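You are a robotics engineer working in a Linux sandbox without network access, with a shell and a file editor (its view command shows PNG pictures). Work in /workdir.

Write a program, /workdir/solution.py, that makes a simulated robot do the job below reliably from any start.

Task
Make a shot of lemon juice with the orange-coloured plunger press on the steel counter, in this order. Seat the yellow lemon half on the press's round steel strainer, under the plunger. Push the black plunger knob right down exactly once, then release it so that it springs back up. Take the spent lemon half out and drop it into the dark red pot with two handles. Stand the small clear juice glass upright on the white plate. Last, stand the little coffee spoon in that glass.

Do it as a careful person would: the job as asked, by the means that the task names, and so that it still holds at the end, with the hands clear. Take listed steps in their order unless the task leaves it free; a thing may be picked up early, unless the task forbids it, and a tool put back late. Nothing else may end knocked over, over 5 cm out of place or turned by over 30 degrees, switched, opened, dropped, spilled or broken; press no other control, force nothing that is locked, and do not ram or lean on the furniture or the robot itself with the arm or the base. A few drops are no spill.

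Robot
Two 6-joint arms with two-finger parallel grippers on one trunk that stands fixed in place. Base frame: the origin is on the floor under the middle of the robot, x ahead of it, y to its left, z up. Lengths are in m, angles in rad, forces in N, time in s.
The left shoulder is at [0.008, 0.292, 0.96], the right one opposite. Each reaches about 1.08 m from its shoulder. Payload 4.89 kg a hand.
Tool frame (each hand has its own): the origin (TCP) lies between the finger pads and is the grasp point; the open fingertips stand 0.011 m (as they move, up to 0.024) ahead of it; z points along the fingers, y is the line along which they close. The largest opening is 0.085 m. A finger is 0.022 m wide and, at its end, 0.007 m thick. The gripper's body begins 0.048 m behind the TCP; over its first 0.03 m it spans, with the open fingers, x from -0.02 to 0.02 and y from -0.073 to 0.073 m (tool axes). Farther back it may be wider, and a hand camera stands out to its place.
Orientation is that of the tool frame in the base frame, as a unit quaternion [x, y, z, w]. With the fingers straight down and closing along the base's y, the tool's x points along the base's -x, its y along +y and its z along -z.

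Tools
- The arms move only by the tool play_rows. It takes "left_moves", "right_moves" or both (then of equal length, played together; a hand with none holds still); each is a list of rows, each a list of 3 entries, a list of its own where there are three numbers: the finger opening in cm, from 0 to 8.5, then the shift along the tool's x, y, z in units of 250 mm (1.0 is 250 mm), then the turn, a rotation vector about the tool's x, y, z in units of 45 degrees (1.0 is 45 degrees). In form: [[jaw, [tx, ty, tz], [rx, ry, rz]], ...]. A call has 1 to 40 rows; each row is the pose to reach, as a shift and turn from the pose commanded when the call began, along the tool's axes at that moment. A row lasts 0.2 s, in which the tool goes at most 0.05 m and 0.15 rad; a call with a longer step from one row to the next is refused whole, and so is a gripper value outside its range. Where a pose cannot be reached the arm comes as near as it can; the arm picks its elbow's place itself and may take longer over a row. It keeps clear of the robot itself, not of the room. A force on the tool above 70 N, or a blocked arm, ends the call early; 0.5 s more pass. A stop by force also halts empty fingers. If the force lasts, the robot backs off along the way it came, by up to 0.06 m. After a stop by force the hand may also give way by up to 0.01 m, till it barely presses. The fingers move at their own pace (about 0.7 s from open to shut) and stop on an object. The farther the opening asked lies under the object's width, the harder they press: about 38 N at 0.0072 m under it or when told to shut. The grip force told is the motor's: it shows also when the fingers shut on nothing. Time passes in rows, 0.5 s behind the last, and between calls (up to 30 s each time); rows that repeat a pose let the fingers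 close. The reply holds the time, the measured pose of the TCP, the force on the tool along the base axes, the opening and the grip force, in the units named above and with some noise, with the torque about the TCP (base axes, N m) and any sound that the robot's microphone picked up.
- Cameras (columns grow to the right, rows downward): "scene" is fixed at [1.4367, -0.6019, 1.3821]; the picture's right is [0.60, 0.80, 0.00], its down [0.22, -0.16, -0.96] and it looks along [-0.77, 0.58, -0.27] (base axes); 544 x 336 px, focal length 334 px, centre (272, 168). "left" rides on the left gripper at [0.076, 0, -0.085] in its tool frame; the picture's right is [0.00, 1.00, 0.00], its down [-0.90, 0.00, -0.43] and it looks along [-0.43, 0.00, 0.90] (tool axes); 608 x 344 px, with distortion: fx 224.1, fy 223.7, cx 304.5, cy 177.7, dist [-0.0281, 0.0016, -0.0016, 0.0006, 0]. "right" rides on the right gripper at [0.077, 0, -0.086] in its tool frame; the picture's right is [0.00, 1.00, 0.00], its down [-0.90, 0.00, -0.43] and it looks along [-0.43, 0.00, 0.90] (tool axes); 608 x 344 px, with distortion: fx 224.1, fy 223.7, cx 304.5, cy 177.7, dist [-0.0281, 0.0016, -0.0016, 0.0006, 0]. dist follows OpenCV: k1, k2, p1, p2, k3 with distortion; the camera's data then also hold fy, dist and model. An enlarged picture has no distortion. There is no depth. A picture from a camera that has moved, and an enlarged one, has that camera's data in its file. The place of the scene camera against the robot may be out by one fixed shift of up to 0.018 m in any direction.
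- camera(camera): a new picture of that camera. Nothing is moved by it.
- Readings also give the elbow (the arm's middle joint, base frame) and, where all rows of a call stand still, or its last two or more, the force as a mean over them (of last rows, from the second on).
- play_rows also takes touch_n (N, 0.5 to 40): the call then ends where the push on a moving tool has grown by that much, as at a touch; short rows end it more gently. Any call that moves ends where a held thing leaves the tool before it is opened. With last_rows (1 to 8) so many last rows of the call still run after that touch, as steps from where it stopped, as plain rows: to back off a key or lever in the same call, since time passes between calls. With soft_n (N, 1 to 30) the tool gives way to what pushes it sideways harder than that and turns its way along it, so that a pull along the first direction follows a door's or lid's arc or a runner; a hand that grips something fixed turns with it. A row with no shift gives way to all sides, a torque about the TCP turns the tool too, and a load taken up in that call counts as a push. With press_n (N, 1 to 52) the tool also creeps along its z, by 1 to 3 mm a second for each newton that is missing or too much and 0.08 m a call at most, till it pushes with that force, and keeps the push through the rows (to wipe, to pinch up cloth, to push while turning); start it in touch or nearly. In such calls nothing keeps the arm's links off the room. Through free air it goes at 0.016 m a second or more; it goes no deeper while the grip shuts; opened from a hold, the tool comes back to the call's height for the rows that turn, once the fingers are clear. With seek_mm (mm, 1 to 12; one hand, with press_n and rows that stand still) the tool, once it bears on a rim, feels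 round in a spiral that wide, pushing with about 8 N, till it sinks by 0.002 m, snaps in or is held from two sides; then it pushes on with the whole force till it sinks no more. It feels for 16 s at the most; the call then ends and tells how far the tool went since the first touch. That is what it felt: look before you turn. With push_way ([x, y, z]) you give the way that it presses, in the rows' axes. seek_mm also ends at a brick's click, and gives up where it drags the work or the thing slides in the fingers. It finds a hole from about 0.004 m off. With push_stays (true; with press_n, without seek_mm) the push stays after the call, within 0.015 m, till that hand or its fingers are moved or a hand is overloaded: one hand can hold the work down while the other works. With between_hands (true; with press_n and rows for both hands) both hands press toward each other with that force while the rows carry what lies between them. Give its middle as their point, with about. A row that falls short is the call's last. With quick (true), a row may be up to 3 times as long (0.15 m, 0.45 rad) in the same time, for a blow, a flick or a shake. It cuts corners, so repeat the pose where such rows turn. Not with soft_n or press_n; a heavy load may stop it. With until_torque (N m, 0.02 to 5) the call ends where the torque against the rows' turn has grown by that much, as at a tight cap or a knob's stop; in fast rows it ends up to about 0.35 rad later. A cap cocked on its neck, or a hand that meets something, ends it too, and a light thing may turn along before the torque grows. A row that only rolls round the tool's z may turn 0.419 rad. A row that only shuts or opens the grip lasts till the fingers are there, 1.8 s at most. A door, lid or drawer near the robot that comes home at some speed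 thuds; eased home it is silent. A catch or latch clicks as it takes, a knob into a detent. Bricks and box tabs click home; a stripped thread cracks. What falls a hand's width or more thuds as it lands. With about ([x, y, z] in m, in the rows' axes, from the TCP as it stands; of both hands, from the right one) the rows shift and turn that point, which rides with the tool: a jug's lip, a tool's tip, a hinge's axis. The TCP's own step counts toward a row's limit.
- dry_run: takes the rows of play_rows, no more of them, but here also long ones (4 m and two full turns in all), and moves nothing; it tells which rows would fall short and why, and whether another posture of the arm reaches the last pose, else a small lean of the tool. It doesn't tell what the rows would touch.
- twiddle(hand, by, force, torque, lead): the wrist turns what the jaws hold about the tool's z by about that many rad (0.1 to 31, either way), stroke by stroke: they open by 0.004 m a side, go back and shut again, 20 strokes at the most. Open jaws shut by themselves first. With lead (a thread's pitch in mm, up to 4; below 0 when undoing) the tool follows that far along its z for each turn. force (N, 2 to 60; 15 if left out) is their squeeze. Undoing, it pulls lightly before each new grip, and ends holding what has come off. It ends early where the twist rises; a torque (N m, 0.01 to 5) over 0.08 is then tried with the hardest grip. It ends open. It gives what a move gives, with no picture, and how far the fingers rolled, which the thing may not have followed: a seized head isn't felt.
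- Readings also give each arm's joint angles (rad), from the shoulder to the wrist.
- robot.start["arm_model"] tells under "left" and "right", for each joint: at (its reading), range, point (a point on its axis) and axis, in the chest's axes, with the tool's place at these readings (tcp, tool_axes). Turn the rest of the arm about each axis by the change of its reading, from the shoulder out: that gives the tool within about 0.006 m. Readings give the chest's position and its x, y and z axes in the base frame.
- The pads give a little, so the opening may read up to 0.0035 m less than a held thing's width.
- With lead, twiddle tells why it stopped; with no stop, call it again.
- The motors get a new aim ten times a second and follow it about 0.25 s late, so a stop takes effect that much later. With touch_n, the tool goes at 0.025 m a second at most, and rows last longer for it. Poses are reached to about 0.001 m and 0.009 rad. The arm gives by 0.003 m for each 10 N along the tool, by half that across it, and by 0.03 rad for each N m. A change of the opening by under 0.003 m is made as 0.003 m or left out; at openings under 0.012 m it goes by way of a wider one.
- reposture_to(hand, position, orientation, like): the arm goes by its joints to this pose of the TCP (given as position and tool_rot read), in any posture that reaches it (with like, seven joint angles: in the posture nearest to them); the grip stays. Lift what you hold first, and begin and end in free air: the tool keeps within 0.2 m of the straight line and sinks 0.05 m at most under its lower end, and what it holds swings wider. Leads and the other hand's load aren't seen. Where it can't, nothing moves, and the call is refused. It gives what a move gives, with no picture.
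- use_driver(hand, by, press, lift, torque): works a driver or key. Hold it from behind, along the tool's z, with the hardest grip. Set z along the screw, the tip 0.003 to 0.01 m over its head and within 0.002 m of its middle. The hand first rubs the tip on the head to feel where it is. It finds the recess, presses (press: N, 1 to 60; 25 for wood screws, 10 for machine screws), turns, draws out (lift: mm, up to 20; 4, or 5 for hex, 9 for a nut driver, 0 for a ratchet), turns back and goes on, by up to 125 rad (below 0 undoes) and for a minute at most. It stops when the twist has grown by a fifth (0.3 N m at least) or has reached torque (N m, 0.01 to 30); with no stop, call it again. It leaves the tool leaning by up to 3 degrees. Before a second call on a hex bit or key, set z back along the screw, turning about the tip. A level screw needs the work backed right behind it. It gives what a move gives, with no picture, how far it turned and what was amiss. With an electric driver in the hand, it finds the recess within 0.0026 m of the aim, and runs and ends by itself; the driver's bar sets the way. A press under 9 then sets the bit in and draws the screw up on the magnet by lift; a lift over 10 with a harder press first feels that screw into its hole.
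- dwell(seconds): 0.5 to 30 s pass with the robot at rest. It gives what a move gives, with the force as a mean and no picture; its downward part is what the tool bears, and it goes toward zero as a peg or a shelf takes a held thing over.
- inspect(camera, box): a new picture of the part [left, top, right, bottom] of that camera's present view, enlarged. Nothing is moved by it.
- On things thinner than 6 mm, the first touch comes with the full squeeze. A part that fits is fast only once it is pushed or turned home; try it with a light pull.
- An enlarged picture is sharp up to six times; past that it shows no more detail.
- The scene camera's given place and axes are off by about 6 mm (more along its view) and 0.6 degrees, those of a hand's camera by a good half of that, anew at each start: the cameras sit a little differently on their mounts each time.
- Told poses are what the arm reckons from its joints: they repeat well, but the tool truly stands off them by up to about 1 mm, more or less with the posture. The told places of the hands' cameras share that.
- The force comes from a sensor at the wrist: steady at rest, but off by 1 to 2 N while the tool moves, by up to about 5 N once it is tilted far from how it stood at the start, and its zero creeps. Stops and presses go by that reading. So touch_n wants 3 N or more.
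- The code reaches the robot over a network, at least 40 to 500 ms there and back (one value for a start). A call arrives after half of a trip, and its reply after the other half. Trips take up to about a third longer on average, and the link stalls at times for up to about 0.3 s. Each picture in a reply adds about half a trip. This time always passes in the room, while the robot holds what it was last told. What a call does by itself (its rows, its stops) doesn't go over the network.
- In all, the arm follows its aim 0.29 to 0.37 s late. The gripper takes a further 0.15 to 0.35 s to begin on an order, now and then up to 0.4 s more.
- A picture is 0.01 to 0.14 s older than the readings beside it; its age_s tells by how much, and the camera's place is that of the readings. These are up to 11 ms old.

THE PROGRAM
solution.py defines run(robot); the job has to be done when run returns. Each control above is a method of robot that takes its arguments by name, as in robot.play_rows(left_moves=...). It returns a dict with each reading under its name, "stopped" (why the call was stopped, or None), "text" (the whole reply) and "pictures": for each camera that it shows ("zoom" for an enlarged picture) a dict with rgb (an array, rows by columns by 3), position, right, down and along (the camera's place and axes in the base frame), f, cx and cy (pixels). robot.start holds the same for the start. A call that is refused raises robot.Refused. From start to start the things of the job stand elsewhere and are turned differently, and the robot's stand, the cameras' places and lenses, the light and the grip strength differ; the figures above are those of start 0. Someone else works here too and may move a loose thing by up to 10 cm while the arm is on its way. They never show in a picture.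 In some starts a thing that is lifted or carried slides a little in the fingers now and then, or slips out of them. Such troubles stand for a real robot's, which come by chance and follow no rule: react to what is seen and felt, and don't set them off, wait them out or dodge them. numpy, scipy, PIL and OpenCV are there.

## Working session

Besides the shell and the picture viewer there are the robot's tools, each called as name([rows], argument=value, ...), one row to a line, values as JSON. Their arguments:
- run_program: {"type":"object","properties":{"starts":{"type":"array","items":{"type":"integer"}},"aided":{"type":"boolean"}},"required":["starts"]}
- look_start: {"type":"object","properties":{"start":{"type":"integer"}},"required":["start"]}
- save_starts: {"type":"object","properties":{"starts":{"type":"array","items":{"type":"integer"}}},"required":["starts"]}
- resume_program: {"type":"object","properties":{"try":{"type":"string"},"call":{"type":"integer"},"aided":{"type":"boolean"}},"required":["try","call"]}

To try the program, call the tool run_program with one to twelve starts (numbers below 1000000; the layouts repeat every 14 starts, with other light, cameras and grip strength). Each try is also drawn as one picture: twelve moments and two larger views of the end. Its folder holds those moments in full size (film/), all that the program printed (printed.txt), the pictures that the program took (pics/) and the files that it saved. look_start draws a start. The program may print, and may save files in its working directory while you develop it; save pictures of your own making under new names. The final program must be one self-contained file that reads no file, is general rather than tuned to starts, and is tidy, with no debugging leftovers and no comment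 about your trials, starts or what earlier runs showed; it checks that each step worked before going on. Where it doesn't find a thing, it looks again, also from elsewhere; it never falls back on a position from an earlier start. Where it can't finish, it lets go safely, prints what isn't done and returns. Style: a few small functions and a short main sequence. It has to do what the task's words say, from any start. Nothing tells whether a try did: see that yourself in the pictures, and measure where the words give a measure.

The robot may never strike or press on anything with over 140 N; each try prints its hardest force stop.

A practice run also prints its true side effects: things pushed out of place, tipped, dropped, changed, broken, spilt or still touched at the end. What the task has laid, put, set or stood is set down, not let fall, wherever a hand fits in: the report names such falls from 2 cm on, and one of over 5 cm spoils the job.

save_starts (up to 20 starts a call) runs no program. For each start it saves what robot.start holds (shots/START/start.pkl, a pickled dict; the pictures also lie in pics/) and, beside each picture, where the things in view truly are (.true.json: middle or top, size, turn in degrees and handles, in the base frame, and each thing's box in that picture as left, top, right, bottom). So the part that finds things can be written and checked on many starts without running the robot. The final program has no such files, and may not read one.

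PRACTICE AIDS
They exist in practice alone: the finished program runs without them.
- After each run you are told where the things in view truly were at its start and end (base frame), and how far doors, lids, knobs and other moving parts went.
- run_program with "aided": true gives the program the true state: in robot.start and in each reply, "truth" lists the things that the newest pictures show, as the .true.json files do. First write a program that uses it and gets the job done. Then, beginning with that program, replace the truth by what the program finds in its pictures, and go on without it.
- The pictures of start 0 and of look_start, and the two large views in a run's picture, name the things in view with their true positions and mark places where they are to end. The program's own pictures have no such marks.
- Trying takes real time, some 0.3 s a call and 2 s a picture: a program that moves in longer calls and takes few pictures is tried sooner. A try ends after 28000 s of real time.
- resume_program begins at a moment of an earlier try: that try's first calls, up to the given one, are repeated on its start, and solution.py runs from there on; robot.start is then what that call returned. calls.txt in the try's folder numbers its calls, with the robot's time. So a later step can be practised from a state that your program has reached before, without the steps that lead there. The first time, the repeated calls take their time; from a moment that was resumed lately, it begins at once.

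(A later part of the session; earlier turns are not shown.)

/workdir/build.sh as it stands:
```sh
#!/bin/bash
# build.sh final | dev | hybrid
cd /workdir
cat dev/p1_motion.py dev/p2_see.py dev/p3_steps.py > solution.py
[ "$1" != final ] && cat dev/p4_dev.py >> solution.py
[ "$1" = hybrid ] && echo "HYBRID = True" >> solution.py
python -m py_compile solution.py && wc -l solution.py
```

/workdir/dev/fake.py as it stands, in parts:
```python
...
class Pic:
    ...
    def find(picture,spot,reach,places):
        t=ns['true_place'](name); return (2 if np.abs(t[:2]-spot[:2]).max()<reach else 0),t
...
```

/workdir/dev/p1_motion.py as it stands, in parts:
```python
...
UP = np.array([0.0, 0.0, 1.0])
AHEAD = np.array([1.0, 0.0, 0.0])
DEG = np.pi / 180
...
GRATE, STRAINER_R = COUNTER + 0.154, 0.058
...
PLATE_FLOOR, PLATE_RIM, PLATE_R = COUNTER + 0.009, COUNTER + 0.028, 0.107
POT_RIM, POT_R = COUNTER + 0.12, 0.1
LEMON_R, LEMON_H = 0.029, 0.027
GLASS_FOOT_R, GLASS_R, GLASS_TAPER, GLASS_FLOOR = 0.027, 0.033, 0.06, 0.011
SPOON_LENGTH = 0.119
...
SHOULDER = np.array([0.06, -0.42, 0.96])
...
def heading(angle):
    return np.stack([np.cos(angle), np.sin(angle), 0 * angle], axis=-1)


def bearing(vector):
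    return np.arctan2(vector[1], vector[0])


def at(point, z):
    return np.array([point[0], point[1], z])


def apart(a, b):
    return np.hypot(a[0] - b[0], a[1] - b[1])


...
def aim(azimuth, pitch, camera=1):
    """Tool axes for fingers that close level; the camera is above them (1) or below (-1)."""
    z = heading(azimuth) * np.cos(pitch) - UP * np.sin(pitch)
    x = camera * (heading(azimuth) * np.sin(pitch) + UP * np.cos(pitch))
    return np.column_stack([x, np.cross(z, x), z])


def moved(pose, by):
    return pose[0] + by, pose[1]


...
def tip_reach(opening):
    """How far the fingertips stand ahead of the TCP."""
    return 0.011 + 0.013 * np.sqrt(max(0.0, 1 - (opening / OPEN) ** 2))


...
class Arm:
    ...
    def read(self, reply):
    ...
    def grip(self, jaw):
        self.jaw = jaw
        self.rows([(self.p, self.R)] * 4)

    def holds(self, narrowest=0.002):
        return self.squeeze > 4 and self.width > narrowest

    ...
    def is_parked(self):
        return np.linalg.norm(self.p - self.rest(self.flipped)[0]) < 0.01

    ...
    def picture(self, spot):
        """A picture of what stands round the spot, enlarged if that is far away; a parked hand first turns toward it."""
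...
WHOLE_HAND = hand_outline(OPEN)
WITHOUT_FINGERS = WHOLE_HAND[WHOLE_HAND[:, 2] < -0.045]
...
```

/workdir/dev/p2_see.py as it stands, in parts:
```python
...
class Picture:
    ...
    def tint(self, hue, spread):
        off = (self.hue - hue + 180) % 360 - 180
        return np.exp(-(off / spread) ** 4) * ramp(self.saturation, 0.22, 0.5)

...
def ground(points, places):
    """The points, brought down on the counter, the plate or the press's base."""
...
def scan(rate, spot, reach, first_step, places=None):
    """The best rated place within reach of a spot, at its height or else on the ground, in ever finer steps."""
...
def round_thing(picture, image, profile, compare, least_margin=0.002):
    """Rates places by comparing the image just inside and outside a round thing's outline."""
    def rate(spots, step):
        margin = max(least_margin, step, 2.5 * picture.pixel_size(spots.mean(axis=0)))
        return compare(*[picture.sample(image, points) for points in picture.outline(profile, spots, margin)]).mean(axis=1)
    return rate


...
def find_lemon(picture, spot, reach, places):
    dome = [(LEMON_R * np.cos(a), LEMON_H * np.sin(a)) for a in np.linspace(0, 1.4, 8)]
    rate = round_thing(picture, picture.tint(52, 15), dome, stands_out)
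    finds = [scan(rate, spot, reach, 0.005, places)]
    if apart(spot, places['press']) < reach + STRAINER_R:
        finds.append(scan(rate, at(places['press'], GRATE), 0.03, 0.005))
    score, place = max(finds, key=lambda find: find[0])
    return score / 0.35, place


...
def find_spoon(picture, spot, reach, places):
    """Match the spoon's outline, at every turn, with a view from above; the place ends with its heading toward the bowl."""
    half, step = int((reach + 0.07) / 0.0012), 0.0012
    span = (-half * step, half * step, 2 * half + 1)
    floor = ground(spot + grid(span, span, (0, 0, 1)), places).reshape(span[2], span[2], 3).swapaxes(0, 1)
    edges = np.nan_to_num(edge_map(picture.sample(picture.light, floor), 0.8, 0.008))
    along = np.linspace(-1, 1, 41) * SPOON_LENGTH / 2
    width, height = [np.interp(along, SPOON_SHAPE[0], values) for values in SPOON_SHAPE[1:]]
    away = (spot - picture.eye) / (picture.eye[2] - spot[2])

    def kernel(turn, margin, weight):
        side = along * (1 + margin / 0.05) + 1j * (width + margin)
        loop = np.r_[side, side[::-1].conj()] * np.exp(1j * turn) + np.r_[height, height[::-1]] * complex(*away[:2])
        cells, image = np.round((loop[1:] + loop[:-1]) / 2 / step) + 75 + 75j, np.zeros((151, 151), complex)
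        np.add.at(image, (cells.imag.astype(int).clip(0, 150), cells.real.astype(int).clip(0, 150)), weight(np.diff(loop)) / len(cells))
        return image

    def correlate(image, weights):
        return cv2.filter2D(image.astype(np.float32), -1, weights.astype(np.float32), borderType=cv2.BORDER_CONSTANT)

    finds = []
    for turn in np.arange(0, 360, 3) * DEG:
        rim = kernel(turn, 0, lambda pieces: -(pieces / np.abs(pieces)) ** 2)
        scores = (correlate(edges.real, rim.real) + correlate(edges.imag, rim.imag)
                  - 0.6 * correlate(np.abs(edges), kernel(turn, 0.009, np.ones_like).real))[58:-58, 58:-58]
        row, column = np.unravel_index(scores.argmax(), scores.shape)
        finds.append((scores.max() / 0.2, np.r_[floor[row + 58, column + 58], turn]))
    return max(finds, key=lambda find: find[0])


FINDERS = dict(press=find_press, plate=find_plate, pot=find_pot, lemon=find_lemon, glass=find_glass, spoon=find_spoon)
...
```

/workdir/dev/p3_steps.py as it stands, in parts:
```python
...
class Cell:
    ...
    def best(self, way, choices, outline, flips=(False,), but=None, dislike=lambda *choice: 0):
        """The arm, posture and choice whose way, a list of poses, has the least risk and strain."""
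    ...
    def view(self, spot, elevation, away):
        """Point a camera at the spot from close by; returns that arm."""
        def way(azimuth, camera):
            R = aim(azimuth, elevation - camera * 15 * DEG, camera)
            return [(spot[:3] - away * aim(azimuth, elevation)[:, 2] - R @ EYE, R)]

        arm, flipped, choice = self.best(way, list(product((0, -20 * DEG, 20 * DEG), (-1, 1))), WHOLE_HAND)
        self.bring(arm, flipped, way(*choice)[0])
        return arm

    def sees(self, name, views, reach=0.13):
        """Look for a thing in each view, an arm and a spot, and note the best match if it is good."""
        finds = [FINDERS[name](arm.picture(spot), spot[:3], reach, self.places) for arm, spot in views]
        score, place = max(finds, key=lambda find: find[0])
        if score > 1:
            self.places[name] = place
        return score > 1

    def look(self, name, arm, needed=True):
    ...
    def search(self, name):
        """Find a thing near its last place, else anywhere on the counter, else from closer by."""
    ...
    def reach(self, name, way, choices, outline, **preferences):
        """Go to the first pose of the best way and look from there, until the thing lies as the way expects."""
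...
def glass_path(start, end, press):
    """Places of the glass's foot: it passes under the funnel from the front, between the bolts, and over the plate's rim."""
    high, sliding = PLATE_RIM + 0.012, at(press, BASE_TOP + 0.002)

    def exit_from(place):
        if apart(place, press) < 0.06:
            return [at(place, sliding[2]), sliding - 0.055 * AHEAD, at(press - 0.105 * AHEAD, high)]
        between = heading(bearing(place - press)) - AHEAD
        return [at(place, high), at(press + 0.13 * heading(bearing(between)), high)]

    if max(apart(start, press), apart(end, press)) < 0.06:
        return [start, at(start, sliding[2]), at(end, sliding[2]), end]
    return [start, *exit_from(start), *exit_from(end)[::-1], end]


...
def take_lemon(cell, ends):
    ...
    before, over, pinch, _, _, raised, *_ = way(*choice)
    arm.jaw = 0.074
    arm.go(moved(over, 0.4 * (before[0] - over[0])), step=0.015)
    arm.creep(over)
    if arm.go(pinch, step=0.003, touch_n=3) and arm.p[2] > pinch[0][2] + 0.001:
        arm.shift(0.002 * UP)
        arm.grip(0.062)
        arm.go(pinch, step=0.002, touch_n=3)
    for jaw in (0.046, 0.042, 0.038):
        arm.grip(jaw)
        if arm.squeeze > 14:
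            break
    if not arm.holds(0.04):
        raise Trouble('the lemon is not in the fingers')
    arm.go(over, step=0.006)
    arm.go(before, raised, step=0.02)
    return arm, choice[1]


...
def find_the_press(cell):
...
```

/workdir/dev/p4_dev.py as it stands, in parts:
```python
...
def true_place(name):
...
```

View /tmp/m.png

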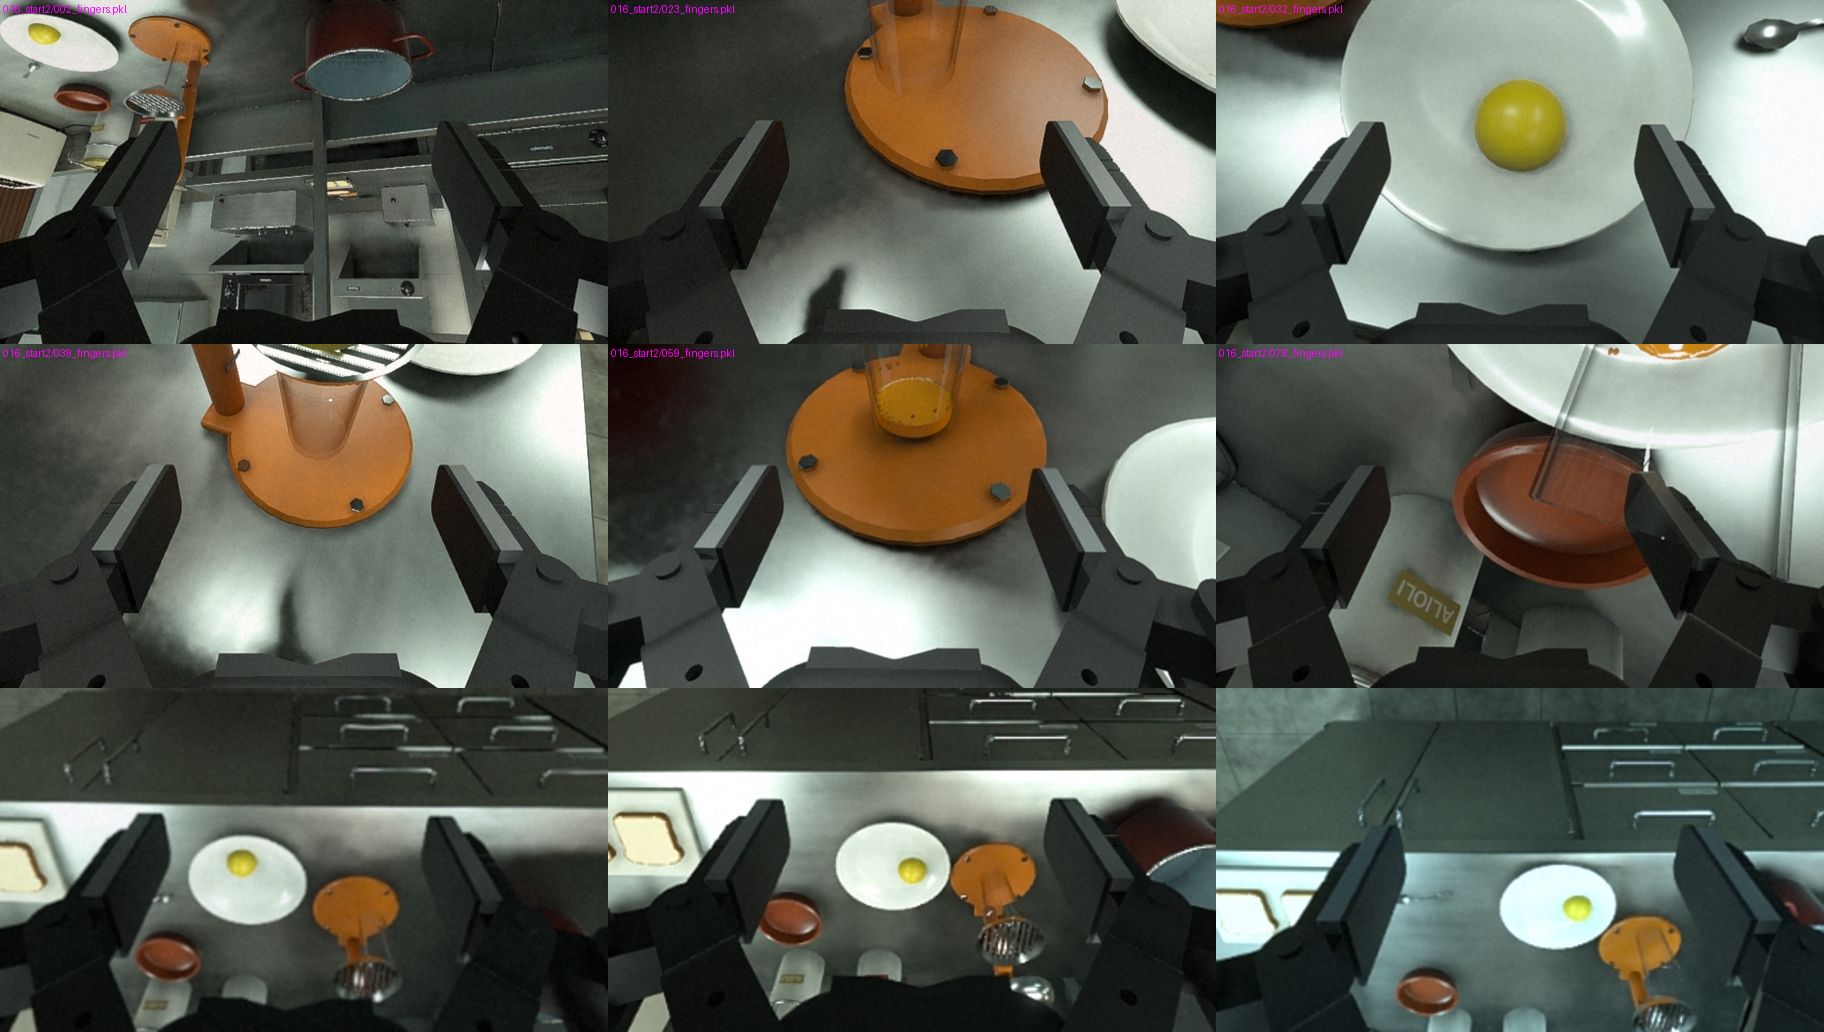

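```bash
cd /workdir && python - <<'E'
import re
def sub(path, old, new, n=1):
    s=open(path).read(); assert s.count(old)>=1, (path, old); open(path,'w').write(s.replace(old,new) if n==0 else s.replace(old,new,n))
p1,p2,p3='dev/p1_motion.py','dev/p2_see.py','dev/p3_steps.py'
sub(p1,"LEMON_R, LEMON_H = 0.029, 0.027","LEMON_R, LEMON_H, SPENT_LEMON_H = 0.029, 0.027, 0.018")
sub(p2,'''    dome = [(LEMON_R * np.cos(a), LEMON_H * np.sin(a)) for a in np.linspace(0, 1.4, 8)]
    rate = round_thing(picture, picture.tint(52, 15), dome, stands_out)
    finds = [scan(rate, spot, reach, 0.005, places)]
    if apart(spot, places['press']) < reach + STRAINER_R:
        finds.append(scan(rate, at(places['press'], GRATE), 0.03, 0.005))
''','''    finds = []
    for height in (LEMON_H, SPENT_LEMON_H):
        dome = [(LEMON_R * np.cos(a), height * np.sin(a)) for a in np.linspace(0, 1.4, 8)]
        rate = round_thing(picture, picture.tint(52, 15), dome, stands_out)
        finds.append(scan(rate, spot, reach, 0.005, places))
        if apart(spot, places['press']) < reach + STRAINER_R:
            finds.append(scan(rate, at(places['press'], GRATE), 0.03, 0.005))
''')
sub(p3,"arm, flipped, choice = self.best(way, list(product((0, -20 * DEG, 20 * DEG), (-1, 1))), WHOLE_HAND)",
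"""choices = list(product((0, -20 * DEG, 20 * DEG), (-1, 1)))
        arm, flipped, choice = self.best(way, choices, WHOLE_HAND, dislike=lambda _, camera: camera < 0)""")
sub(p3,'''        """Look for a thing in each view, an arm and a spot, and note the best match if it is good."""
        finds = [FINDERS[name](arm.picture(spot), spot[:3], reach, self.places) for arm, spot in views]
        score, place = max(finds, key=lambda find: find[0])
        if score > 1:
            self.places[name] = place
        return score > 1
''','''        """Look for a thing in each view, an arm and a spot, and note the best match; from afar only a clear change counts."""
        finds = [(*FINDERS[name](arm.picture(spot), spot[:3], reach, self.places), arm.is_parked()) for arm, spot in views]
        score, place, afar = max(finds, key=lambda find: find[0])
        if score > 1 and not (afar and name in self.places and np.linalg.norm(place - self.places[name]) < 0.02):
            self.places[name] = place
        return score > 1
''')
sub(p3,"high, sliding = PLATE_RIM + 0.012,","high, sliding = PLATE_RIM + 0.025,")
sub(p3,"at(press - 0.105 * AHEAD, high)","at(press - 0.115 * AHEAD, high)")
sub(p3,"press + 0.13 * heading","press + 0.14 * heading")
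sub(p3,'''    for jaw in (0.046, 0.042, 0.038):
        arm.grip(jaw)
        if arm.squeeze > 14:
            break
    if not arm.holds(0.04):''','''    for jaw in (0.02, 0.02) if cell.pushed else (0.046, 0.042, 0.038):
        arm.grip(jaw)
        if arm.squeeze > 17:
            break
    if not arm.holds(0.025):''')
E
cat > dev/x1.py <<'E'

def run(robot):
    cell = Cell(robot)
    try:
        find_the_press(cell)
        cell.search('glass')
        cell.sees('glass', [(cell.arms[1], cell.places['glass'])])
        cell.search('lemon')
        cell.search('spoon')
        true = true_place('spoon')
        print('true spoon', true)
        def way(camera):
            along = heading(cell.places['spoon'][3])
            end = ground(cell.places['spoon'][:3] - (SPOON_LENGTH / 2 - 0.013) * along, cell.places)
            shoulder = SHOULDER * [1, -np.sign(end[1]), 1]
            outward, lean = heading(bearing(end - shoulder)), np.clip((apart(end, shoulder) - 0.87) / 0.22, 0, 0.5)
            R = Rot.from_rotvec(lean * np.cross(outward, UP)).as_matrix() @ aim(bearing(along), 90 * DEG, camera)
            pinch = end - tip_reach(0.025) * R[:, 2] + 0.012 * np.sin(lean) * UP, R
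            return [moved(pinch, 0.06 * UP - 0.025 * outward), pinch, moved(pinch, 0.16 * UP - 0.08 * outward)]
        cell.places['spoon'] = true
        cell.reach('spoon', way, [(1,), (-1,)], WITHOUT_FINGERS)
    except Trouble as t:
        print('TROUBLE', t)
E
./build.sh hybrid; cat dev/x1.py >> solution.py; python -m py_compile solution.py
```

```text
1057 solution.py
```

run_program(starts=[14,15,16,17,18,19,20,21,23,24,26,27], aided=true)

```text
start 14: the program ran to its end; ended at 127 s after 67 calls; force stops 0; side effects: none; picture: runs/020_start14/film.png
truly, at the start (base frame, m): lemon half middle [0.744, -0.206, 0.902], turned -83.0 degrees; citrus press strainer top [0.88, 0.04, 1.034], turned 90.0 degrees; citrus press plunger middle [0.88, 0.04, 1.193], slid to -0.0 (shut 0.0, open 0.086); enamel pot middle [0.774, 0.434, 0.94], turned -40.0 degrees; small glass middle [0.923, 0.05, 0.942], turned -157.0 degrees; serving platter middle [0.739, -0.167, 0.894], turned -83.0 degrees; coffee spoon middle [0.716, -0.408, 0.885], turned 67.0 degrees
truly, at the end (base frame, m): lemon half middle [0.744, -0.206, 0.902], turned -83.0 degrees; citrus press strainer top [0.88, 0.04, 1.034], turned 90.0 degrees; citrus press plunger middle [0.88, 0.04, 1.193], slid to -0.0 (shut 0.0, open 0.086); enamel pot middle [0.774, 0.434, 0.94], turned -40.0 degrees; small glass middle [0.923, 0.05, 0.942], turned -157.0 degrees; serving platter middle [0.739, -0.167, 0.894], turned -83.0 degrees; coffee spoon middle [0.716, -0.408, 0.885], turned 67.0 degrees; slice of bread middle [0.769, -0.61, 0.907]; chopping board middle [0.77, -0.68, 0.89], turned -90.0 degrees; slice of bread middle [0.769, -0.745, 0.907]; clay dish middle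 [1.02, -0.417, 0.896], turned 90.0 degrees
truly, parts that move: citrus press plunger slides from 0 (shut) to 86 (open) mm: -0 at the start, -0 to -0 on the way, -0 at the end; napkin drawer slides from 0 (shut) to 400 (open) mm: 0 at the start, 0 to 0 on the way, 0 at the end
6 0.3993 1.3008] err=[-0.4 -0.7  0.8] F=[-0.1 -1.8 -2.7] w=0.0853 g=0.1   
  t=76.9 l p=[0.4699 0.3997 1.3   ] err=[-0.1 -0.3  0. ] F=[ 0.6 -1.2 -3.1] w=0.0853 g=0.3   
  t=78.4 l p=[0.4704 0.4008 1.2998] err=[ 0.4  0.8 -0.2] F=[ 0.4 -1.4 -3.1] w=0.0853 g=0.0   
PIC 19 press l rng=0.80 score=1.70 at=[0.885 0.035 0.892] err=[ 4.8 -5.3  0. ]  
align left [-0.14  0.31 -0.05]
PIC 20 glass r rng=0.86 score=1.49 at=[0.917 0.044 0.892] err=[-6.4 -6.4  0. ]  
PIC 21 glass l rng=0.80 score=1.35 at=[0.91  0.064 0.892] err=[-12.9  13.6   0. ]  
  t=83.6 r p=[ 0.47   -0.4     1.3002] err=[0.  0.  0.2] F=[0.3 0.2 0.8] w=0.0853 g=0.1   
PIC 22 lemon r rng=0.64 score=0.02 at=[ 0.757 -0.59   0.88 ] err=  
  t=86.5 r p=[ 0.47   -0.3996  1.2997] err=[ 0.   0.4 -0.3] F=[-0.7  1.   0.3] w=0.0853 g=0.2   
PIC 23 lemon r rng=0.63 score=2.82 at=[ 0.745 -0.206  0.889] err=[ 0.7 -0.5  0. ]  
PIC 24 lemon l rng=0.72 score=0.00 at=[0.857 0.023 1.034] err=  
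  t=89.9 l p=[0.47   0.3995 1.2998] err=[ 0.  -0.5 -0.2] F=[-0.3 -1.5 -2.8] w=0.0853 g=0.1   
PIC 25 lemon l rng=0.55 score=0.01 at=[0.674 0.367 0.88 ] err=  
  t=92.7 r p=[ 0.4698 -0.4005  1.3002] err=[-0.2 -0.5  0.2] F=[-0.1  0.   0.6] w=0.0853 g=0.0   
solution.py:359: RuntimeWarning: invalid value encountered in divide
  return ndimage.gaussian_filter(slope ** 2, blur) / (ndimage.gaussian_filter(np.abs(slope) ** 2, blur) + faint ** 2)
PIC 26 spoon r rng=0.65 score=2.74 at=[ 0.803 -0.528  0.88   0.   ] err=  WRONG
  t=99.3 r p=[ 0.4702 -0.4     1.2999] err=[ 0.2  0.  -0.1] F=[-0.8  0.9  0.4] w=0.0853 g=0.1   
PIC 27 spoon r rng=0.63 score=2.39 at=[ 0.792 -0.265  0.907  3.822] err=  WRONG
  t=106.8 l p=[0.4701 0.4    1.3002] err=[0.1 0.  0.2] F=[ 0.2 -1.3 -2.9] w=0.0853 g=0.2   
PIC 28 spoon l rng=0.68 score=2.47 at=[0.631 0.027 0.88  1.728] err=  WRONG
  t=112.9 l p=[0.47   0.3998 1.2998] err=[ 0.  -0.2 -0.2] F=[-0.4 -1.8 -2.4] w=0.0853 g=0.0   
PIC 29 spoon l rng=0.69 score=2.40 at=[0.864 0.323 0.88  2.827] err=  WRONG
true spoon [ 0.716     -0.408      0.88       1.1693706]
plan right False [-57] gaps 0.071 0.183
  t=123.7 r p=[ 0.6677 -0.4523  0.9814] err=[ 0.1 -0.4 -0.2] F=[ 0.  -0.1  0.1] w=0.0853 g=0.0   
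  t=124.8 r p=[ 0.6733 -0.4497  0.9637] err=[ 0.4 -0.1  0.3] F=[ 0.1 -0.6  0.4] w=0.0853 g=0.1   
  t=125.9 r p=[ 0.6728 -0.4499  0.9634] err=[-0.1 -0.3 -0. ] F=[-0.2 -0.2  0.6] w=0.0853 g=0.1   
PIC 30 fingers r trust=0.45 [-0.5  3.4 -3.2]
PIC 31 spoon r rng=0.19 score=2.61 at=[ 0.727 -0.533  0.88   3.246] err=  WRONG

start 15: the program ran to its end; ended at 126 s after 67 calls; force stops 0; side effects: none; picture: runs/020_start15/film.png
truly, at the start (base frame, m): lemon half middle [0.759, -0.176, 0.902], turned -158.0 degrees; citrus press strainer top [0.78, 0.04, 1.034], turned 90.0 degrees; citrus press plunger middle [0.78, 0.04, 1.193], slid to -0.0 (shut 0.0, open 0.086); enamel pot middle [0.698, 0.429, 0.94], turned 82.0 degrees; small glass middle [0.78, 0.04, 0.942], turned -90.0 degrees; serving platter middle [0.796, -0.162, 0.894], turned -158.0 degrees; coffee spoon middle [0.722, -0.457, 0.885], turned 160.0 degrees
truly, at the end (base frame, m): lemon half middle [0.759, -0.176, 0.902], turned -158.0 degrees; citrus press strainer top [0.78, 0.04, 1.034], turned 90.0 degrees; citrus press plunger middle [0.78, 0.04, 1.193], slid to -0.0 (shut 0.0, open 0.086); enamel pot middle [0.698, 0.429, 0.94], turned 82.0 degrees; small glass middle [0.78, 0.04, 0.942], turned -90.0 degrees; serving platter middle [0.796, -0.162, 0.894], turned -158.0 degrees; coffee spoon middle [0.722, -0.457, 0.885], turned 160.0 degrees; slice of bread middle [0.669, -0.61, 0.907]; clay dish middle [0.92, -0.419, 0.896], turned 90.0 degrees; chopping board middle [0.67, -0.68, 0.89], turned -90.0 degrees; slice of bread middle [0.669, -0.745, 0.907]; toaster cancel button middle [0.885, -0.72, 0.918], slid to -0.0 (shut 0.0, open 0.002); toaster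 browning dial middle [0.882, -0.78, 0.918], turned to 100.0 degrees (shut 0.0, open 250.0); alioli pump head middle [1.06, -0.38, 1.113], slid to -0.0 (shut 0.0, open 0.03); toaster lever middle [0.991, -0.75, 1.006], slid to -0.0 (shut 0.0, open 0.076); toaster middle [1.022, -0.75, 0.975], turned -90.0 degrees
truly, parts that move: citrus press plunger slides from 0 (shut) to 86 (open) mm: -0 at the start, -0 to -0 on the way, -0 at the end; napkin drawer slides from 0 (shut) to 400 (open) mm: 0 at the start, 0 to 0 on the way, 0 at the end; toaster cancel button slides from 0 (shut) to 2 (open) mm: -0 at the start, -0 to -0 on the way, -0 at the end; toaster browning dial turns from 0 (shut) to 250 (open) degrees: 100 at the start, 100 to 100 on the way, 100 at the end; alioli pump head slides from 0 (shut) to 30 (open) mm: -0 at the start, -0 to -0 on the way, -0 at the end; toaster lever slides from 0 (shut) to 76 (open) mm: -0 at the start, -0 to -0 on the way, -0 at the end
err=[ 0.6  0.3 -0.2] F=[1.6 0.9 0.3] w=0.0853 g=0.0   
  t=75.8 l p=[0.4689 0.4    1.3001] err=[-1.1  0.   0.1] F=[1.9 0.7 0.5] w=0.0853 g=0.0   
  t=77.3 l p=[0.4711 0.3999 1.3004] err=[ 1.1 -0.1  0.4] F=[ 0.9  1.7 -0.1] w=0.0853 g=0.0   
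PIC 19 press l rng=0.73 score=1.64 at=[0.784 0.045 0.892] err=[3.6 5.1 0. ]  
align left [ 0.45 -0.17  0.12]
PIC 20 glass r rng=0.78 score=2.34 at=[0.778 0.035 0.892] err=[-1.7 -4.9  0. ]  
PIC 21 glass l rng=0.73 score=2.80 at=[0.776 0.044 0.892] err=[-3.7  3.7  0. ]  
  t=82.8 r p=[ 0.4702 -0.4001  1.2998] err=[ 0.2 -0.1 -0.2] F=[1.  0.3 0.3] w=0.0853 g=0.1   
PIC 22 lemon r rng=0.58 score=0.03 at=[ 0.655 -0.603  0.88 ] err=  
  t=86.0 r p=[ 0.47   -0.3993  1.3001] err=[0.  0.7 0.1] F=[-0.4  0.   0.1] w=0.0853 g=0.0   
PIC 23 lemon r rng=0.65 score=2.83 at=[ 0.76  -0.178  0.889] err=[ 1.5 -1.9  0. ]  
PIC 24 lemon l rng=0.74 score=0.10 at=[ 0.745 -0.006  0.892] err=[-13.8 170.1   3. ]  
  t=89.4 l p=[0.4691 0.4001 1.2998] err=[-0.9  0.1 -0.2] F=[1.1 0.  0.2] w=0.0853 g=0.0   
PIC 25 lemon l rng=0.51 score=0.00 at=[0.605 0.462 0.88 ] err=  
  t=92.4 r p=[ 0.47   -0.4009  1.3002] err=[ 0.  -0.9  0.2] F=[ 0.6 -0.3  0.9] w=0.0853 g=0.1   
solution.py:359: RuntimeWarning: invalid value encountered in divide
  return ndimage.gaussian_filter(slope ** 2, blur) / (ndimage.gaussian_filter(np.abs(slope) ** 2, blur) + faint ** 2)
PIC 26 spoon r rng=0.58 score=3.15 at=[ 0.716 -0.456  0.88   2.775] err=[-6.   0.7  0. ]  
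  t=99.1 r p=[ 0.4697 -0.3996  1.2999] err=[-0.3  0.4 -0.1] F=[ 0.   0.9 -0.1] w=0.0853 g=0.1   
PIC 27 spoon r rng=0.56 score=2.47 at=[ 0.535 -0.159  0.88   4.555] err=  WRONG
  t=105.9 l p=[0.4705 0.4004 1.3   ] err=[0.5 0.4 0. ] F=[1.4 2.  0.2] w=0.0853 g=0.0   
PIC 28 spoon l rng=0.69 score=2.66 at=[ 0.535 -0.03   0.88   1.676] err=  WRONG
  t=113.2 l p=[0.4702 0.3996 1.3005] err=[ 0.2 -0.4  0.5] F=[1.1 0.  0.8] w=0.0853 g=0.1   
PIC 29 spoon l rng=0.67 score=2.44 at=[0.83  0.573 0.88  2.932] err=  WRONG
true spoon [ 0.722     -0.457      0.88       2.7925268]
plan right False [57] gaps 0.036 0.131
  t=122.7 r p=[ 0.7006 -0.4773  1.0456] err=[ 0.2  1.4 -1.2] F=[ 0.  -0.3  0.2] w=0.0853 g=0.1   
  t=124.5 r p=[ 0.7403 -0.4715  0.9635] err=[-0.5 -0.5  0.1] F=[-0.5 -0.7  0. ] w=0.0853 g=0.1   
  t=125.5 r p=[ 0.7413 -0.4705  0.9638] err=[0.5 0.5 0.4] F=[-0.5 -0.9 -0.3] w=0.0853 g=0.0   
PIC 30 fingers r trust=0.54 [-0.5 -1.3  1.2]
PIC 31 spoon r rng=0.18 score=3.03 at=[ 0.722 -0.457  0.88   2.775] err=[0. 0. 0.]

start 16: the program ran to its end; ended at 121 s after 65 calls; force stops 0; side effects: none; picture: runs/020_start16/film.png
truly, at the start (base frame, m): lemon half middle [0.759, -0.279, 0.902], turned -166.0 degrees; citrus press strainer top [0.88, -0.06, 1.034], turned 90.0 degrees; citrus press plunger middle [0.88, -0.06, 1.193], slid to -0.0 (shut 0.0, open 0.086); enamel pot middle [0.976, 0.323, 0.94], turned -74.0 degrees; small glass middle [0.902, -0.028, 0.942], turned 121.0 degrees; serving platter middle [0.798, -0.27, 0.894], turned -166.0 degrees; coffee spoon middle [0.875, -0.478, 0.885], turned 114.0 degrees
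truly, at the end (base frame, m): lemon half middle [0.759, -0.279, 0.902], turned -166.0 degrees; citrus press strainer top [0.88, -0.06, 1.034], turned 90.0 degrees; citrus press plunger middle [0.88, -0.06, 1.193], slid to -0.0 (shut 0.0, open 0.086); enamel pot middle [0.976, 0.323, 0.94], turned -74.0 degrees; small glass middle [0.902, -0.028, 0.942], turned 121.0 degrees; serving platter middle [0.798, -0.27, 0.894], turned -166.0 degrees; coffee spoon middle [0.875, -0.478, 0.885], turned 114.0 degrees; clay dish middle [1.02, -0.454, 0.896], turned 90.0 degrees; slice of bread middle [0.769, -0.71, 0.907]; chopping board middle [0.77, -0.78, 0.89], turned -90.0 degrees; alioli pump head middle [1.16, -0.48, 1.113], slid to -0.0 (shut 0.0, open 0.03); slice of bread middle [0.769, -0.845, 0.907]; toaster browning dial middle [0.982, -0.88, 0.918], turned to 100.0 degrees (shut 0.0, open 250.0); brava sauce pump head middle [1.16, -0.3, 1.113], slid to -0.0 (shut 0.0, open 0.03); toaster lever middle [1.091, -0.85, 1.006], slid to -0.0 (shut 0.0, open 0.076); toaster middle [1.122, -0.85, 0.975], turned -90.0 degrees
truly, parts that move: citrus press plunger slides from 0 (shut) to 86 (open) mm: -0 at the start, -0 to -0 on the way, -0 at the end; brava sauce pump head slides from 0 (shut) to 30 (open) mm: -0 at the start, -0 to -0 on the way, -0 at the end; napkin drawer slides from 0 (shut) to 400 (open) mm: 0 at the start, 0 to 0 on the way, 0 at the end; alioli pump head slides from 0 (shut) to 30 (open) mm: -0 at the start, -0 to -0 on the way, -0 at the end; toaster browning dial turns from 0 (shut) to 250 (open) degrees: 100 at the start, 100 to 100 on the way, 100 at the end; toaster lever slides from 0 (shut) to 76 (open) mm: -0 at the start, -0 to -0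 on the way, -0 at the end
-1. ] w=0.0853 g=0.0   
PIC 18 press r rng=0.79 score=1.42 at=[ 0.891 -0.055  0.892] err=[11.4  4.9  0. ]  
align right [-0.42  0.6  -0.14]
  t=69.8 l p=[0.4701 0.3997 1.2997] err=[ 0.1 -0.3 -0.3] F=[ 1.3  0.6 -0.2] w=0.0853 g=0.1   
PIC 19 press l rng=0.85 score=1.60 at=[ 0.88  -0.051  0.892] err=[0.4 9.1 0. ]  
align left [ 0.43 -0.21  0.18]
PIC 20 glass r rng=0.81 score=2.00 at=[ 0.898 -0.027  0.892] err=[-3.6  0.7  0. ]  
PIC 21 glass l rng=0.85 score=2.07 at=[ 0.904 -0.033  0.892] err=[ 1.7 -5.3  0. ]  
  t=74.8 r p=[ 0.4698 -0.4     1.3   ] err=[-0.2  0.   0. ] F=[-0.2 -0.1 -1.5] w=0.0853 g=0.0   
PIC 22 lemon r rng=0.69 score=0.01 at=[ 0.756 -0.695  0.88 ] err=  
  t=77.4 r p=[ 0.47   -0.3998  1.3005] err=[0.  0.2 0.5] F=[-0.4 -0.6 -1.6] w=0.0853 g=0.0   
PIC 23 lemon r rng=0.61 score=2.82 at=[ 0.757 -0.278  0.889] err=[-2.3  0.8  0. ]  
  t=79.7 r p=[ 0.47   -0.3998  1.2996] err=[ 0.   0.2 -0.4] F=[-0.8 -0.9 -0.5] w=0.0853 g=0.0   
PIC 24 lemon r rng=0.69 score=0.01 at=[ 0.847 -0.062  1.034] err=  
  t=82.1 l p=[0.4702 0.3996 1.3005] err=[ 0.2 -0.4  0.5] F=[1.2 1.2 0.3] w=0.0853 g=0.2   
PIC 25 lemon l rng=0.75 score=0.00 at=[0.955 0.419 0.88 ] err=  
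  t=85.7 r p=[ 0.4702 -0.3994  1.2998] err=[ 0.2  0.6 -0.2] F=[-0.2 -0.2 -1.5] w=0.0853 g=0.1   
solution.py:359: RuntimeWarning: invalid value encountered in divide
  return ndimage.gaussian_filter(slope ** 2, blur) / (ndimage.gaussian_filter(np.abs(slope) ** 2, blur) + faint ** 2)
PIC 26 spoon r rng=0.58 score=2.53 at=[ 0.629 -0.611  0.88   1.728] err=  WRONG
  t=93.9 r p=[ 0.4699 -0.4004  1.3002] err=[-0.1 -0.4  0.2] F=[-0.5 -0.7 -1.6] w=0.0853 g=0.0   
PIC 27 spoon r rng=0.71 score=2.62 at=[ 0.898 -0.263  0.903  4.922] err=  WRONG
  t=99.5 r p=[ 0.47   -0.4     1.2998] err=[ 0.   0.  -0.2] F=[-0.2 -1.1 -0.6] w=0.0853 g=0.1   
PIC 28 spoon r rng=0.69 score=2.53 at=[ 0.844 -0.186  0.902  2.566] err=  WRONG
PIC 29 spoon l rng=0.61 score=2.33 at=[0.631 0.128 0.88  4.555] err=  WRONG
true spoon [ 0.875      -0.478       0.88        1.98967535]
plan right False [57] gaps 0.071 0.1
  t=114.8 r p=[ 0.7078 -0.5154  1.1702] err=[-0.8 -0.3  0.8] F=[-0.7 -0.4 -0.1] w=0.0853 g=0.1   
  t=118.8 r p=[ 0.8696 -0.5165  0.9633] err=[ 0.5  1.  -0.1] F=[-0.2  0.2  0.3] w=0.0853 g=0.1   
  t=119.7 r p=[ 0.8689 -0.5179  0.9632] err=[-0.2 -0.4 -0.2] F=[-0.3 -0.2  0. ] w=0.0853 g=0.0   
PIC 30 fingers r trust=0.62 [ 1.5 -1.6 -0.4]
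PIC 31 spoon r rng=0.18 score=2.21 at=[ 0.874 -0.476  0.88   1.99 ] err=[-1.2  2.4  0. ]

start 17: the program ran to its end; ended at 131 s after 65 calls; force stops 0; side effects: none; picture: runs/020_start17/film.png
truly, at the start (base frame, m): lemon half middle [0.807, -0.172, 0.902], turned 69.0 degrees; citrus press strainer top [0.83, -0.01, 1.034], turned 90.0 degrees; citrus press plunger middle [0.83, -0.01, 1.193], slid to -0.0 (shut 0.0, open 0.086); enamel pot middle [0.764, 0.302, 0.94], turned 142.0 degrees; small glass middle [0.83, -0.01, 0.942], turned -90.0 degrees; serving platter middle [0.793, -0.209, 0.894], turned 69.0 degrees; coffee spoon middle [0.702, -0.476, 0.885], turned 128.0 degrees
truly, at the end (base frame, m): lemon half middle [0.807, -0.172, 0.902], turned 69.0 degrees; citrus press strainer top [0.83, -0.01, 1.034], turned 90.0 degrees; citrus press plunger middle [0.83, -0.01, 1.193], slid to -0.0 (shut 0.0, open 0.086); enamel pot middle [0.764, 0.302, 0.94], turned 142.0 degrees; small glass middle [0.83, -0.01, 0.942], turned -90.0 degrees; serving platter middle [0.793, -0.209, 0.894], turned 69.0 degrees; coffee spoon middle [0.702, -0.476, 0.885], turned 128.0 degrees; slice of bread middle [0.719, -0.66, 0.907]; chopping board middle [0.72, -0.73, 0.89], turned -90.0 degrees; clay dish middle [0.936, -0.43, 0.896], turned 90.0 degrees; slice of bread middle [0.719, -0.795, 0.907]; toaster browning dial middle [0.932, -0.83, 0.918], turned to 100.0 degrees (shut 0.0, open 250.0); alioli pump head middle [1.11, -0.43, 1.113], slid to -0.0 (shut 0.0, open 0.03); toaster lever middle [1.041, -0.8, 1.006], slid to -0.0 (shut 0.0, open 0.076)
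truly, parts that move: citrus press plunger slides from 0 (shut) to 86 (open) mm: -0 at the start, -0 to -0 on the way, -0 at the end; brava sauce pump head slides from 0 (shut) to 30 (open) mm: -0 at the start, -0 to -0 on the way, -0 at the end; alioli pump head slides from 0 (shut) to 30 (open) mm: -0 at the start, -0 to -0 on the way, -0 at the end; napkin drawer slides from 0 (shut) to 400 (open) mm: 0 at the start, 0 to 0 on the way, 0 at the end; toaster browning dial turns from 0 (shut) to 250 (open) degrees: 100 at the start, 100 to 100 on the way, 100 at the end; toaster lever slides from 0 (shut) to 76 (open) mm: -0 at the start, -0 to -0 on the way, -0 at the end

PIC 18 press r rng=0.79 score=1.49 at=[ 0.835 -0.007  0.892] err=[4.6 3.  0. ]  
align right [-0.09  0.34 -0.03]
  t=80.0 l p=[0.4692 0.3998 1.3008] err=[-0.8 -0.2  0.8] F=[-0.9  1.1 -0.2] w=0.0853 g=0.0   
PIC 19 press l rng=0.78 score=1.48 at=[ 0.827 -0.008  0.892] err=[-3.4  1.7  0. ]  
align left [-0.02 -0.19 -0.01]
PIC 20 glass r rng=0.77 score=1.63 at=[ 0.825 -0.018  0.892] err=[-5.4 -7.8  0. ]  
PIC 21 glass l rng=0.79 score=2.57 at=[ 0.831 -0.014  0.892] err=[ 1.2 -4.5  0. ]  
  t=86.2 r p=[ 0.4706 -0.4006  1.2999] err=[ 0.6 -0.6 -0.1] F=[-0.6  1.4  0.1] w=0.0853 g=0.1   
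PIC 22 lemon r rng=0.64 score=0.02 at=[ 0.703 -0.647  0.88 ] err=  
  t=89.4 r p=[ 0.4696 -0.3995  1.3   ] err=[-0.4  0.5  0. ] F=[-1.   0.9  0.4] w=0.0853 g=0.0   
PIC 23 lemon r rng=0.68 score=2.79 at=[ 0.807 -0.173  0.889] err=[-0.3 -1.4  0. ]  
  t=92.0 r p=[ 0.4704 -0.4006  1.3001] err=[ 0.4 -0.6  0.1] F=[-0.5 -0.2  0.1] w=0.0853 g=0.2   
PIC 24 lemon r rng=0.68 score=2.67 at=[ 0.805 -0.175  0.889] err=[-1.6 -3.   0. ]  
  t=95.1 l p=[0.4704 0.4004 1.2994] err=[ 0.4  0.4 -0.6] F=[-0.5  0.7  0.6] w=0.0853 g=0.1   
PIC 25 lemon l rng=0.59 score=0.00 at=[0.742 0.374 0.88 ] err=  
  t=99.1 r p=[ 0.4697 -0.3995  1.3001] err=[-0.3  0.5  0.1] F=[ 0.   1.1 -0.2] w=0.0853 g=0.0   
solution.py:359: RuntimeWarning: invalid value encountered in divide
  return ndimage.gaussian_filter(slope ** 2, blur) / (ndimage.gaussian_filter(np.abs(slope) ** 2, blur) + faint ** 2)
PIC 26 spoon r rng=0.57 score=3.07 at=[ 0.698 -0.476  0.88   2.251] err=[-4.3  0.2  0. ]  
  t=106.8 r p=[ 0.4703 -0.4     1.2999] err=[ 0.3  0.  -0.1] F=[-0.4  1.4  0.2] w=0.0853 g=0.0   
PIC 27 spoon r rng=0.69 score=2.49 at=[ 0.861 -0.304  0.88   0.367] err=  WRONG
  t=113.0 r p=[ 0.4698 -0.3999  1.3003] err=[-0.2  0.1  0.3] F=[-0.6 -0.1  0.9] w=0.0853 g=0.0   
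PIC 28 spoon r rng=0.66 score=2.20 at=[ 0.583 -0.044  0.88   4.555] err=  WRONG
PIC 29 spoon l rng=0.75 score=2.73 at=[0.964 0.379 0.88  2.566] err=  WRONG
true spoon [ 0.702      -0.476       0.88        2.23402144]
plan right False [57] gaps 0.036 0.175
  t=127.1 r p=[ 0.6968 -0.5084  0.9797] err=[-1.6  0.9 -1.7] F=[-0.6  0.1  0. ] w=0.0853 g=0.1   
  t=128.2 r p=[ 0.7065 -0.5086  0.9637] err=[0.6 0.6 0.3] F=[-0.6  0.1 -0.4] w=0.0853 g=0.0   
  t=129.4 r p=[ 0.7054 -0.5094  0.9632] err=[-0.5 -0.2 -0.2] F=[-1.   0.5 -0.1] w=0.0853 g=0.0   
PIC 30 fingers r trust=0.60 [-1.  -5.7 -4.7]
PIC 31 spoon r rng=0.24 score=2.60 at=[ 0.754 -0.578  0.88   6.231] err=  WRONG

start 18: the program ran to its end; ended at 115 s after 66 calls; force stops 0; side effects: none; picture: runs/020_start18/film.png
truly, at the start (base frame, m): lemon half middle [0.711, -0.045, 0.902], turned 117.0 degrees; citrus press strainer top [0.83, 0.19, 1.034], turned 90.0 degrees; citrus press plunger middle [0.83, 0.19, 1.193], slid to -0.0 (shut 0.0, open 0.086); enamel pot middle [0.771, 0.507, 0.94], turned -55.0 degrees; small glass middle [0.787, 0.182, 0.942], turned -18.0 degrees; serving platter middle [0.729, -0.081, 0.894], turned 117.0 degrees; coffee spoon middle [0.776, -0.296, 0.885], turned 32.0 degrees
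truly, at the end (base frame, m): lemon half middle [0.711, -0.045, 0.902], turned 117.0 degrees; citrus press strainer top [0.83, 0.19, 1.034], turned 90.0 degrees; citrus press plunger middle [0.83, 0.19, 1.193], slid to -0.0 (shut 0.0, open 0.086); enamel pot middle [0.771, 0.507, 0.94], turned -55.0 degrees; small glass middle [0.787, 0.182, 0.942], turned -18.0 degrees; serving platter middle [0.729, -0.081, 0.894], turned 117.0 degrees; coffee spoon middle [0.776, -0.296, 0.885], turned 32.0 degrees; slice of bread middle [0.719, -0.46, 0.907]; chopping board middle [0.72, -0.53, 0.89], turned -90.0 degrees; clay dish middle [0.97, -0.271, 0.896], turned 90.0 degrees; slice of bread middle [0.719, -0.595, 0.907]; toaster browning dial middle [0.932, -0.63, 0.918], turned to 100.0 degrees (shut 0.0, open 250.0); toaster lever middle [1.041, -0.6, 1.006], slid to -0.0 (shut 0.0, open 0.076); alioli pump head middle [1.11, -0.23, 1.113], slid to -0.0 (shut 0.0, open 0.03)
truly, parts that move: citrus press plunger slides from 0 (shut) to 86 (open) mm: -0 at the start, -0 to -0 on the way, -0 at the end; napkin drawer slides from 0 (shut) to 400 (open) mm: 0 at the start, 0 to 0 on the way, 0 at the end; toaster browning dial turns from 0 (shut) to 250 (open) degrees: 100 at the start, 100 to 100 on the way, 100 at the end; toaster lever slides from 0 (shut) to 76 (open) mm: -0 at the start, -0 to -0 on the way, -0 at the end; alioli pump head slides from 0 (shut) to 30 (open) mm: -0 at the start, -0 to -0 on the way, -0 at the end
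 0.3999 1.2998] err=[ 0.7 -0.1 -0.2] F=[0.4 0.6 1. ] w=0.0853 g=0.0   
  t=67.2 l p=[0.4696 0.3996 1.2996] err=[-0.4 -0.4 -0.4] F=[0.7 0.7 0.5] w=0.0853 g=0.0   
  t=68.3 l p=[0.4698 0.4005 1.3007] err=[-0.2  0.5  0.7] F=[0.  0.5 0.4] w=0.0853 g=0.0   
PIC 19 press l rng=0.68 score=1.83 at=[0.833 0.189 0.892] err=[ 3.3 -1.3  0. ]  
align left [0.11 0.33 0.02]
PIC 20 glass l rng=0.65 score=2.85 at=[0.785 0.181 0.892] err=[-1.7 -0.6  0. ]  
PIC 21 glass l rng=0.65 score=2.85 at=[0.785 0.181 0.892] err=[-1.7 -0.6  0. ]  
  t=72.1 r p=[ 0.4706 -0.4     1.2997] err=[ 0.6  0.  -0.3] F=[ 0.5 -0.8 -3.1] w=0.0853 g=0.0   
PIC 22 lemon r rng=0.57 score=0.03 at=[ 0.707 -0.492  0.88 ] err=  
  t=74.7 r p=[ 0.4695 -0.3999  1.3   ] err=[-0.5  0.1  0. ] F=[ 0.   0.2 -3.3] w=0.0853 g=0.0   
PIC 23 lemon r rng=0.69 score=2.80 at=[ 0.71  -0.044  0.889] err=[-0.8  1.2  0. ]  
PIC 24 lemon l rng=0.65 score=0.00 at=[0.813 0.245 0.892] err=  
  t=78.3 l p=[0.4708 0.4001 1.3002] err=[0.8 0.1 0.2] F=[0.5 0.7 0.2] w=0.0853 g=0.2   
PIC 25 lemon l rng=0.57 score=0.00 at=[0.698 0.489 0.88 ] err=  
  t=80.9 r p=[ 0.4704 -0.3999  1.3004] err=[0.4 0.1 0.4] F=[ 0.3 -1.1 -2.8] w=0.0853 g=0.0   
solution.py:359: RuntimeWarning: invalid value encountered in divide
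  return ndimage.gaussian_filter(slope ** 2, blur) / (ndimage.gaussian_filter(np.abs(slope) ** 2, blur) + faint ** 2)
PIC 26 spoon r rng=0.58 score=2.64 at=[ 0.729 -0.373  0.88   0.052] err=[-46.6 -77.1   0. ]  WRONG
  t=89.8 r p=[ 0.4698 -0.3991  1.2995] err=[-0.2  0.9 -0.5] F=[-0.1  0.1 -3.2] w=0.0853 g=0.0   
PIC 27 spoon r rng=0.63 score=2.65 at=[ 0.611 -0.086  0.88   4.346] err=  WRONG
  t=96.6 l p=[0.4693 0.3997 1.3001] err=[-0.7 -0.3  0.1] F=[-0.5  0.3 -0.2] w=0.0853 g=0.0   
PIC 28 spoon l rng=0.59 score=2.61 at=[0.581 0.113 0.88  4.555] err=  WRONG
  t=102.6 l p=[0.47   0.3996 1.2998] err=[ 0.  -0.4 -0.2] F=[0.1 0.4 0.4] w=0.0853 g=0.0   
PIC 29 spoon l rng=0.58 score=2.55 at=[0.582 0.66  0.88  4.555] err=  WRONG
true spoon [ 0.776      -0.296       0.88        0.55850536]
plan right False [-57] gaps 0.036 0.175
  t=112.2 r p=[ 0.6846 -0.3581  1.0262] err=[-1.8  0.1 -1.2] F=[-0.1 -0.3  0. ] w=0.0853 g=0.1   
  t=113.8 r p=[ 0.7117 -0.3241  0.9637] err=[-0.1  0.2  0.3] F=[ 0.  -0.2  0. ] w=0.0853 g=0.1   
  t=114.7 r p=[ 0.7116 -0.3244  0.9639] err=[-0.2 -0.1  0.5] F=[ 0.1 -0.3  0.4] w=0.0853 g=0.1   
PIC 30 fingers r trust=0.51 [0.4 1.9 0.4]
PIC 31 spoon r rng=0.17 score=2.75 at=[ 0.675 -0.381  0.88   3.194] err=  WRONG

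start 19: the program ran to its end; ended at 122 s after 65 calls; force stops 0; side effects: none; picture: runs/020_start19/film.png
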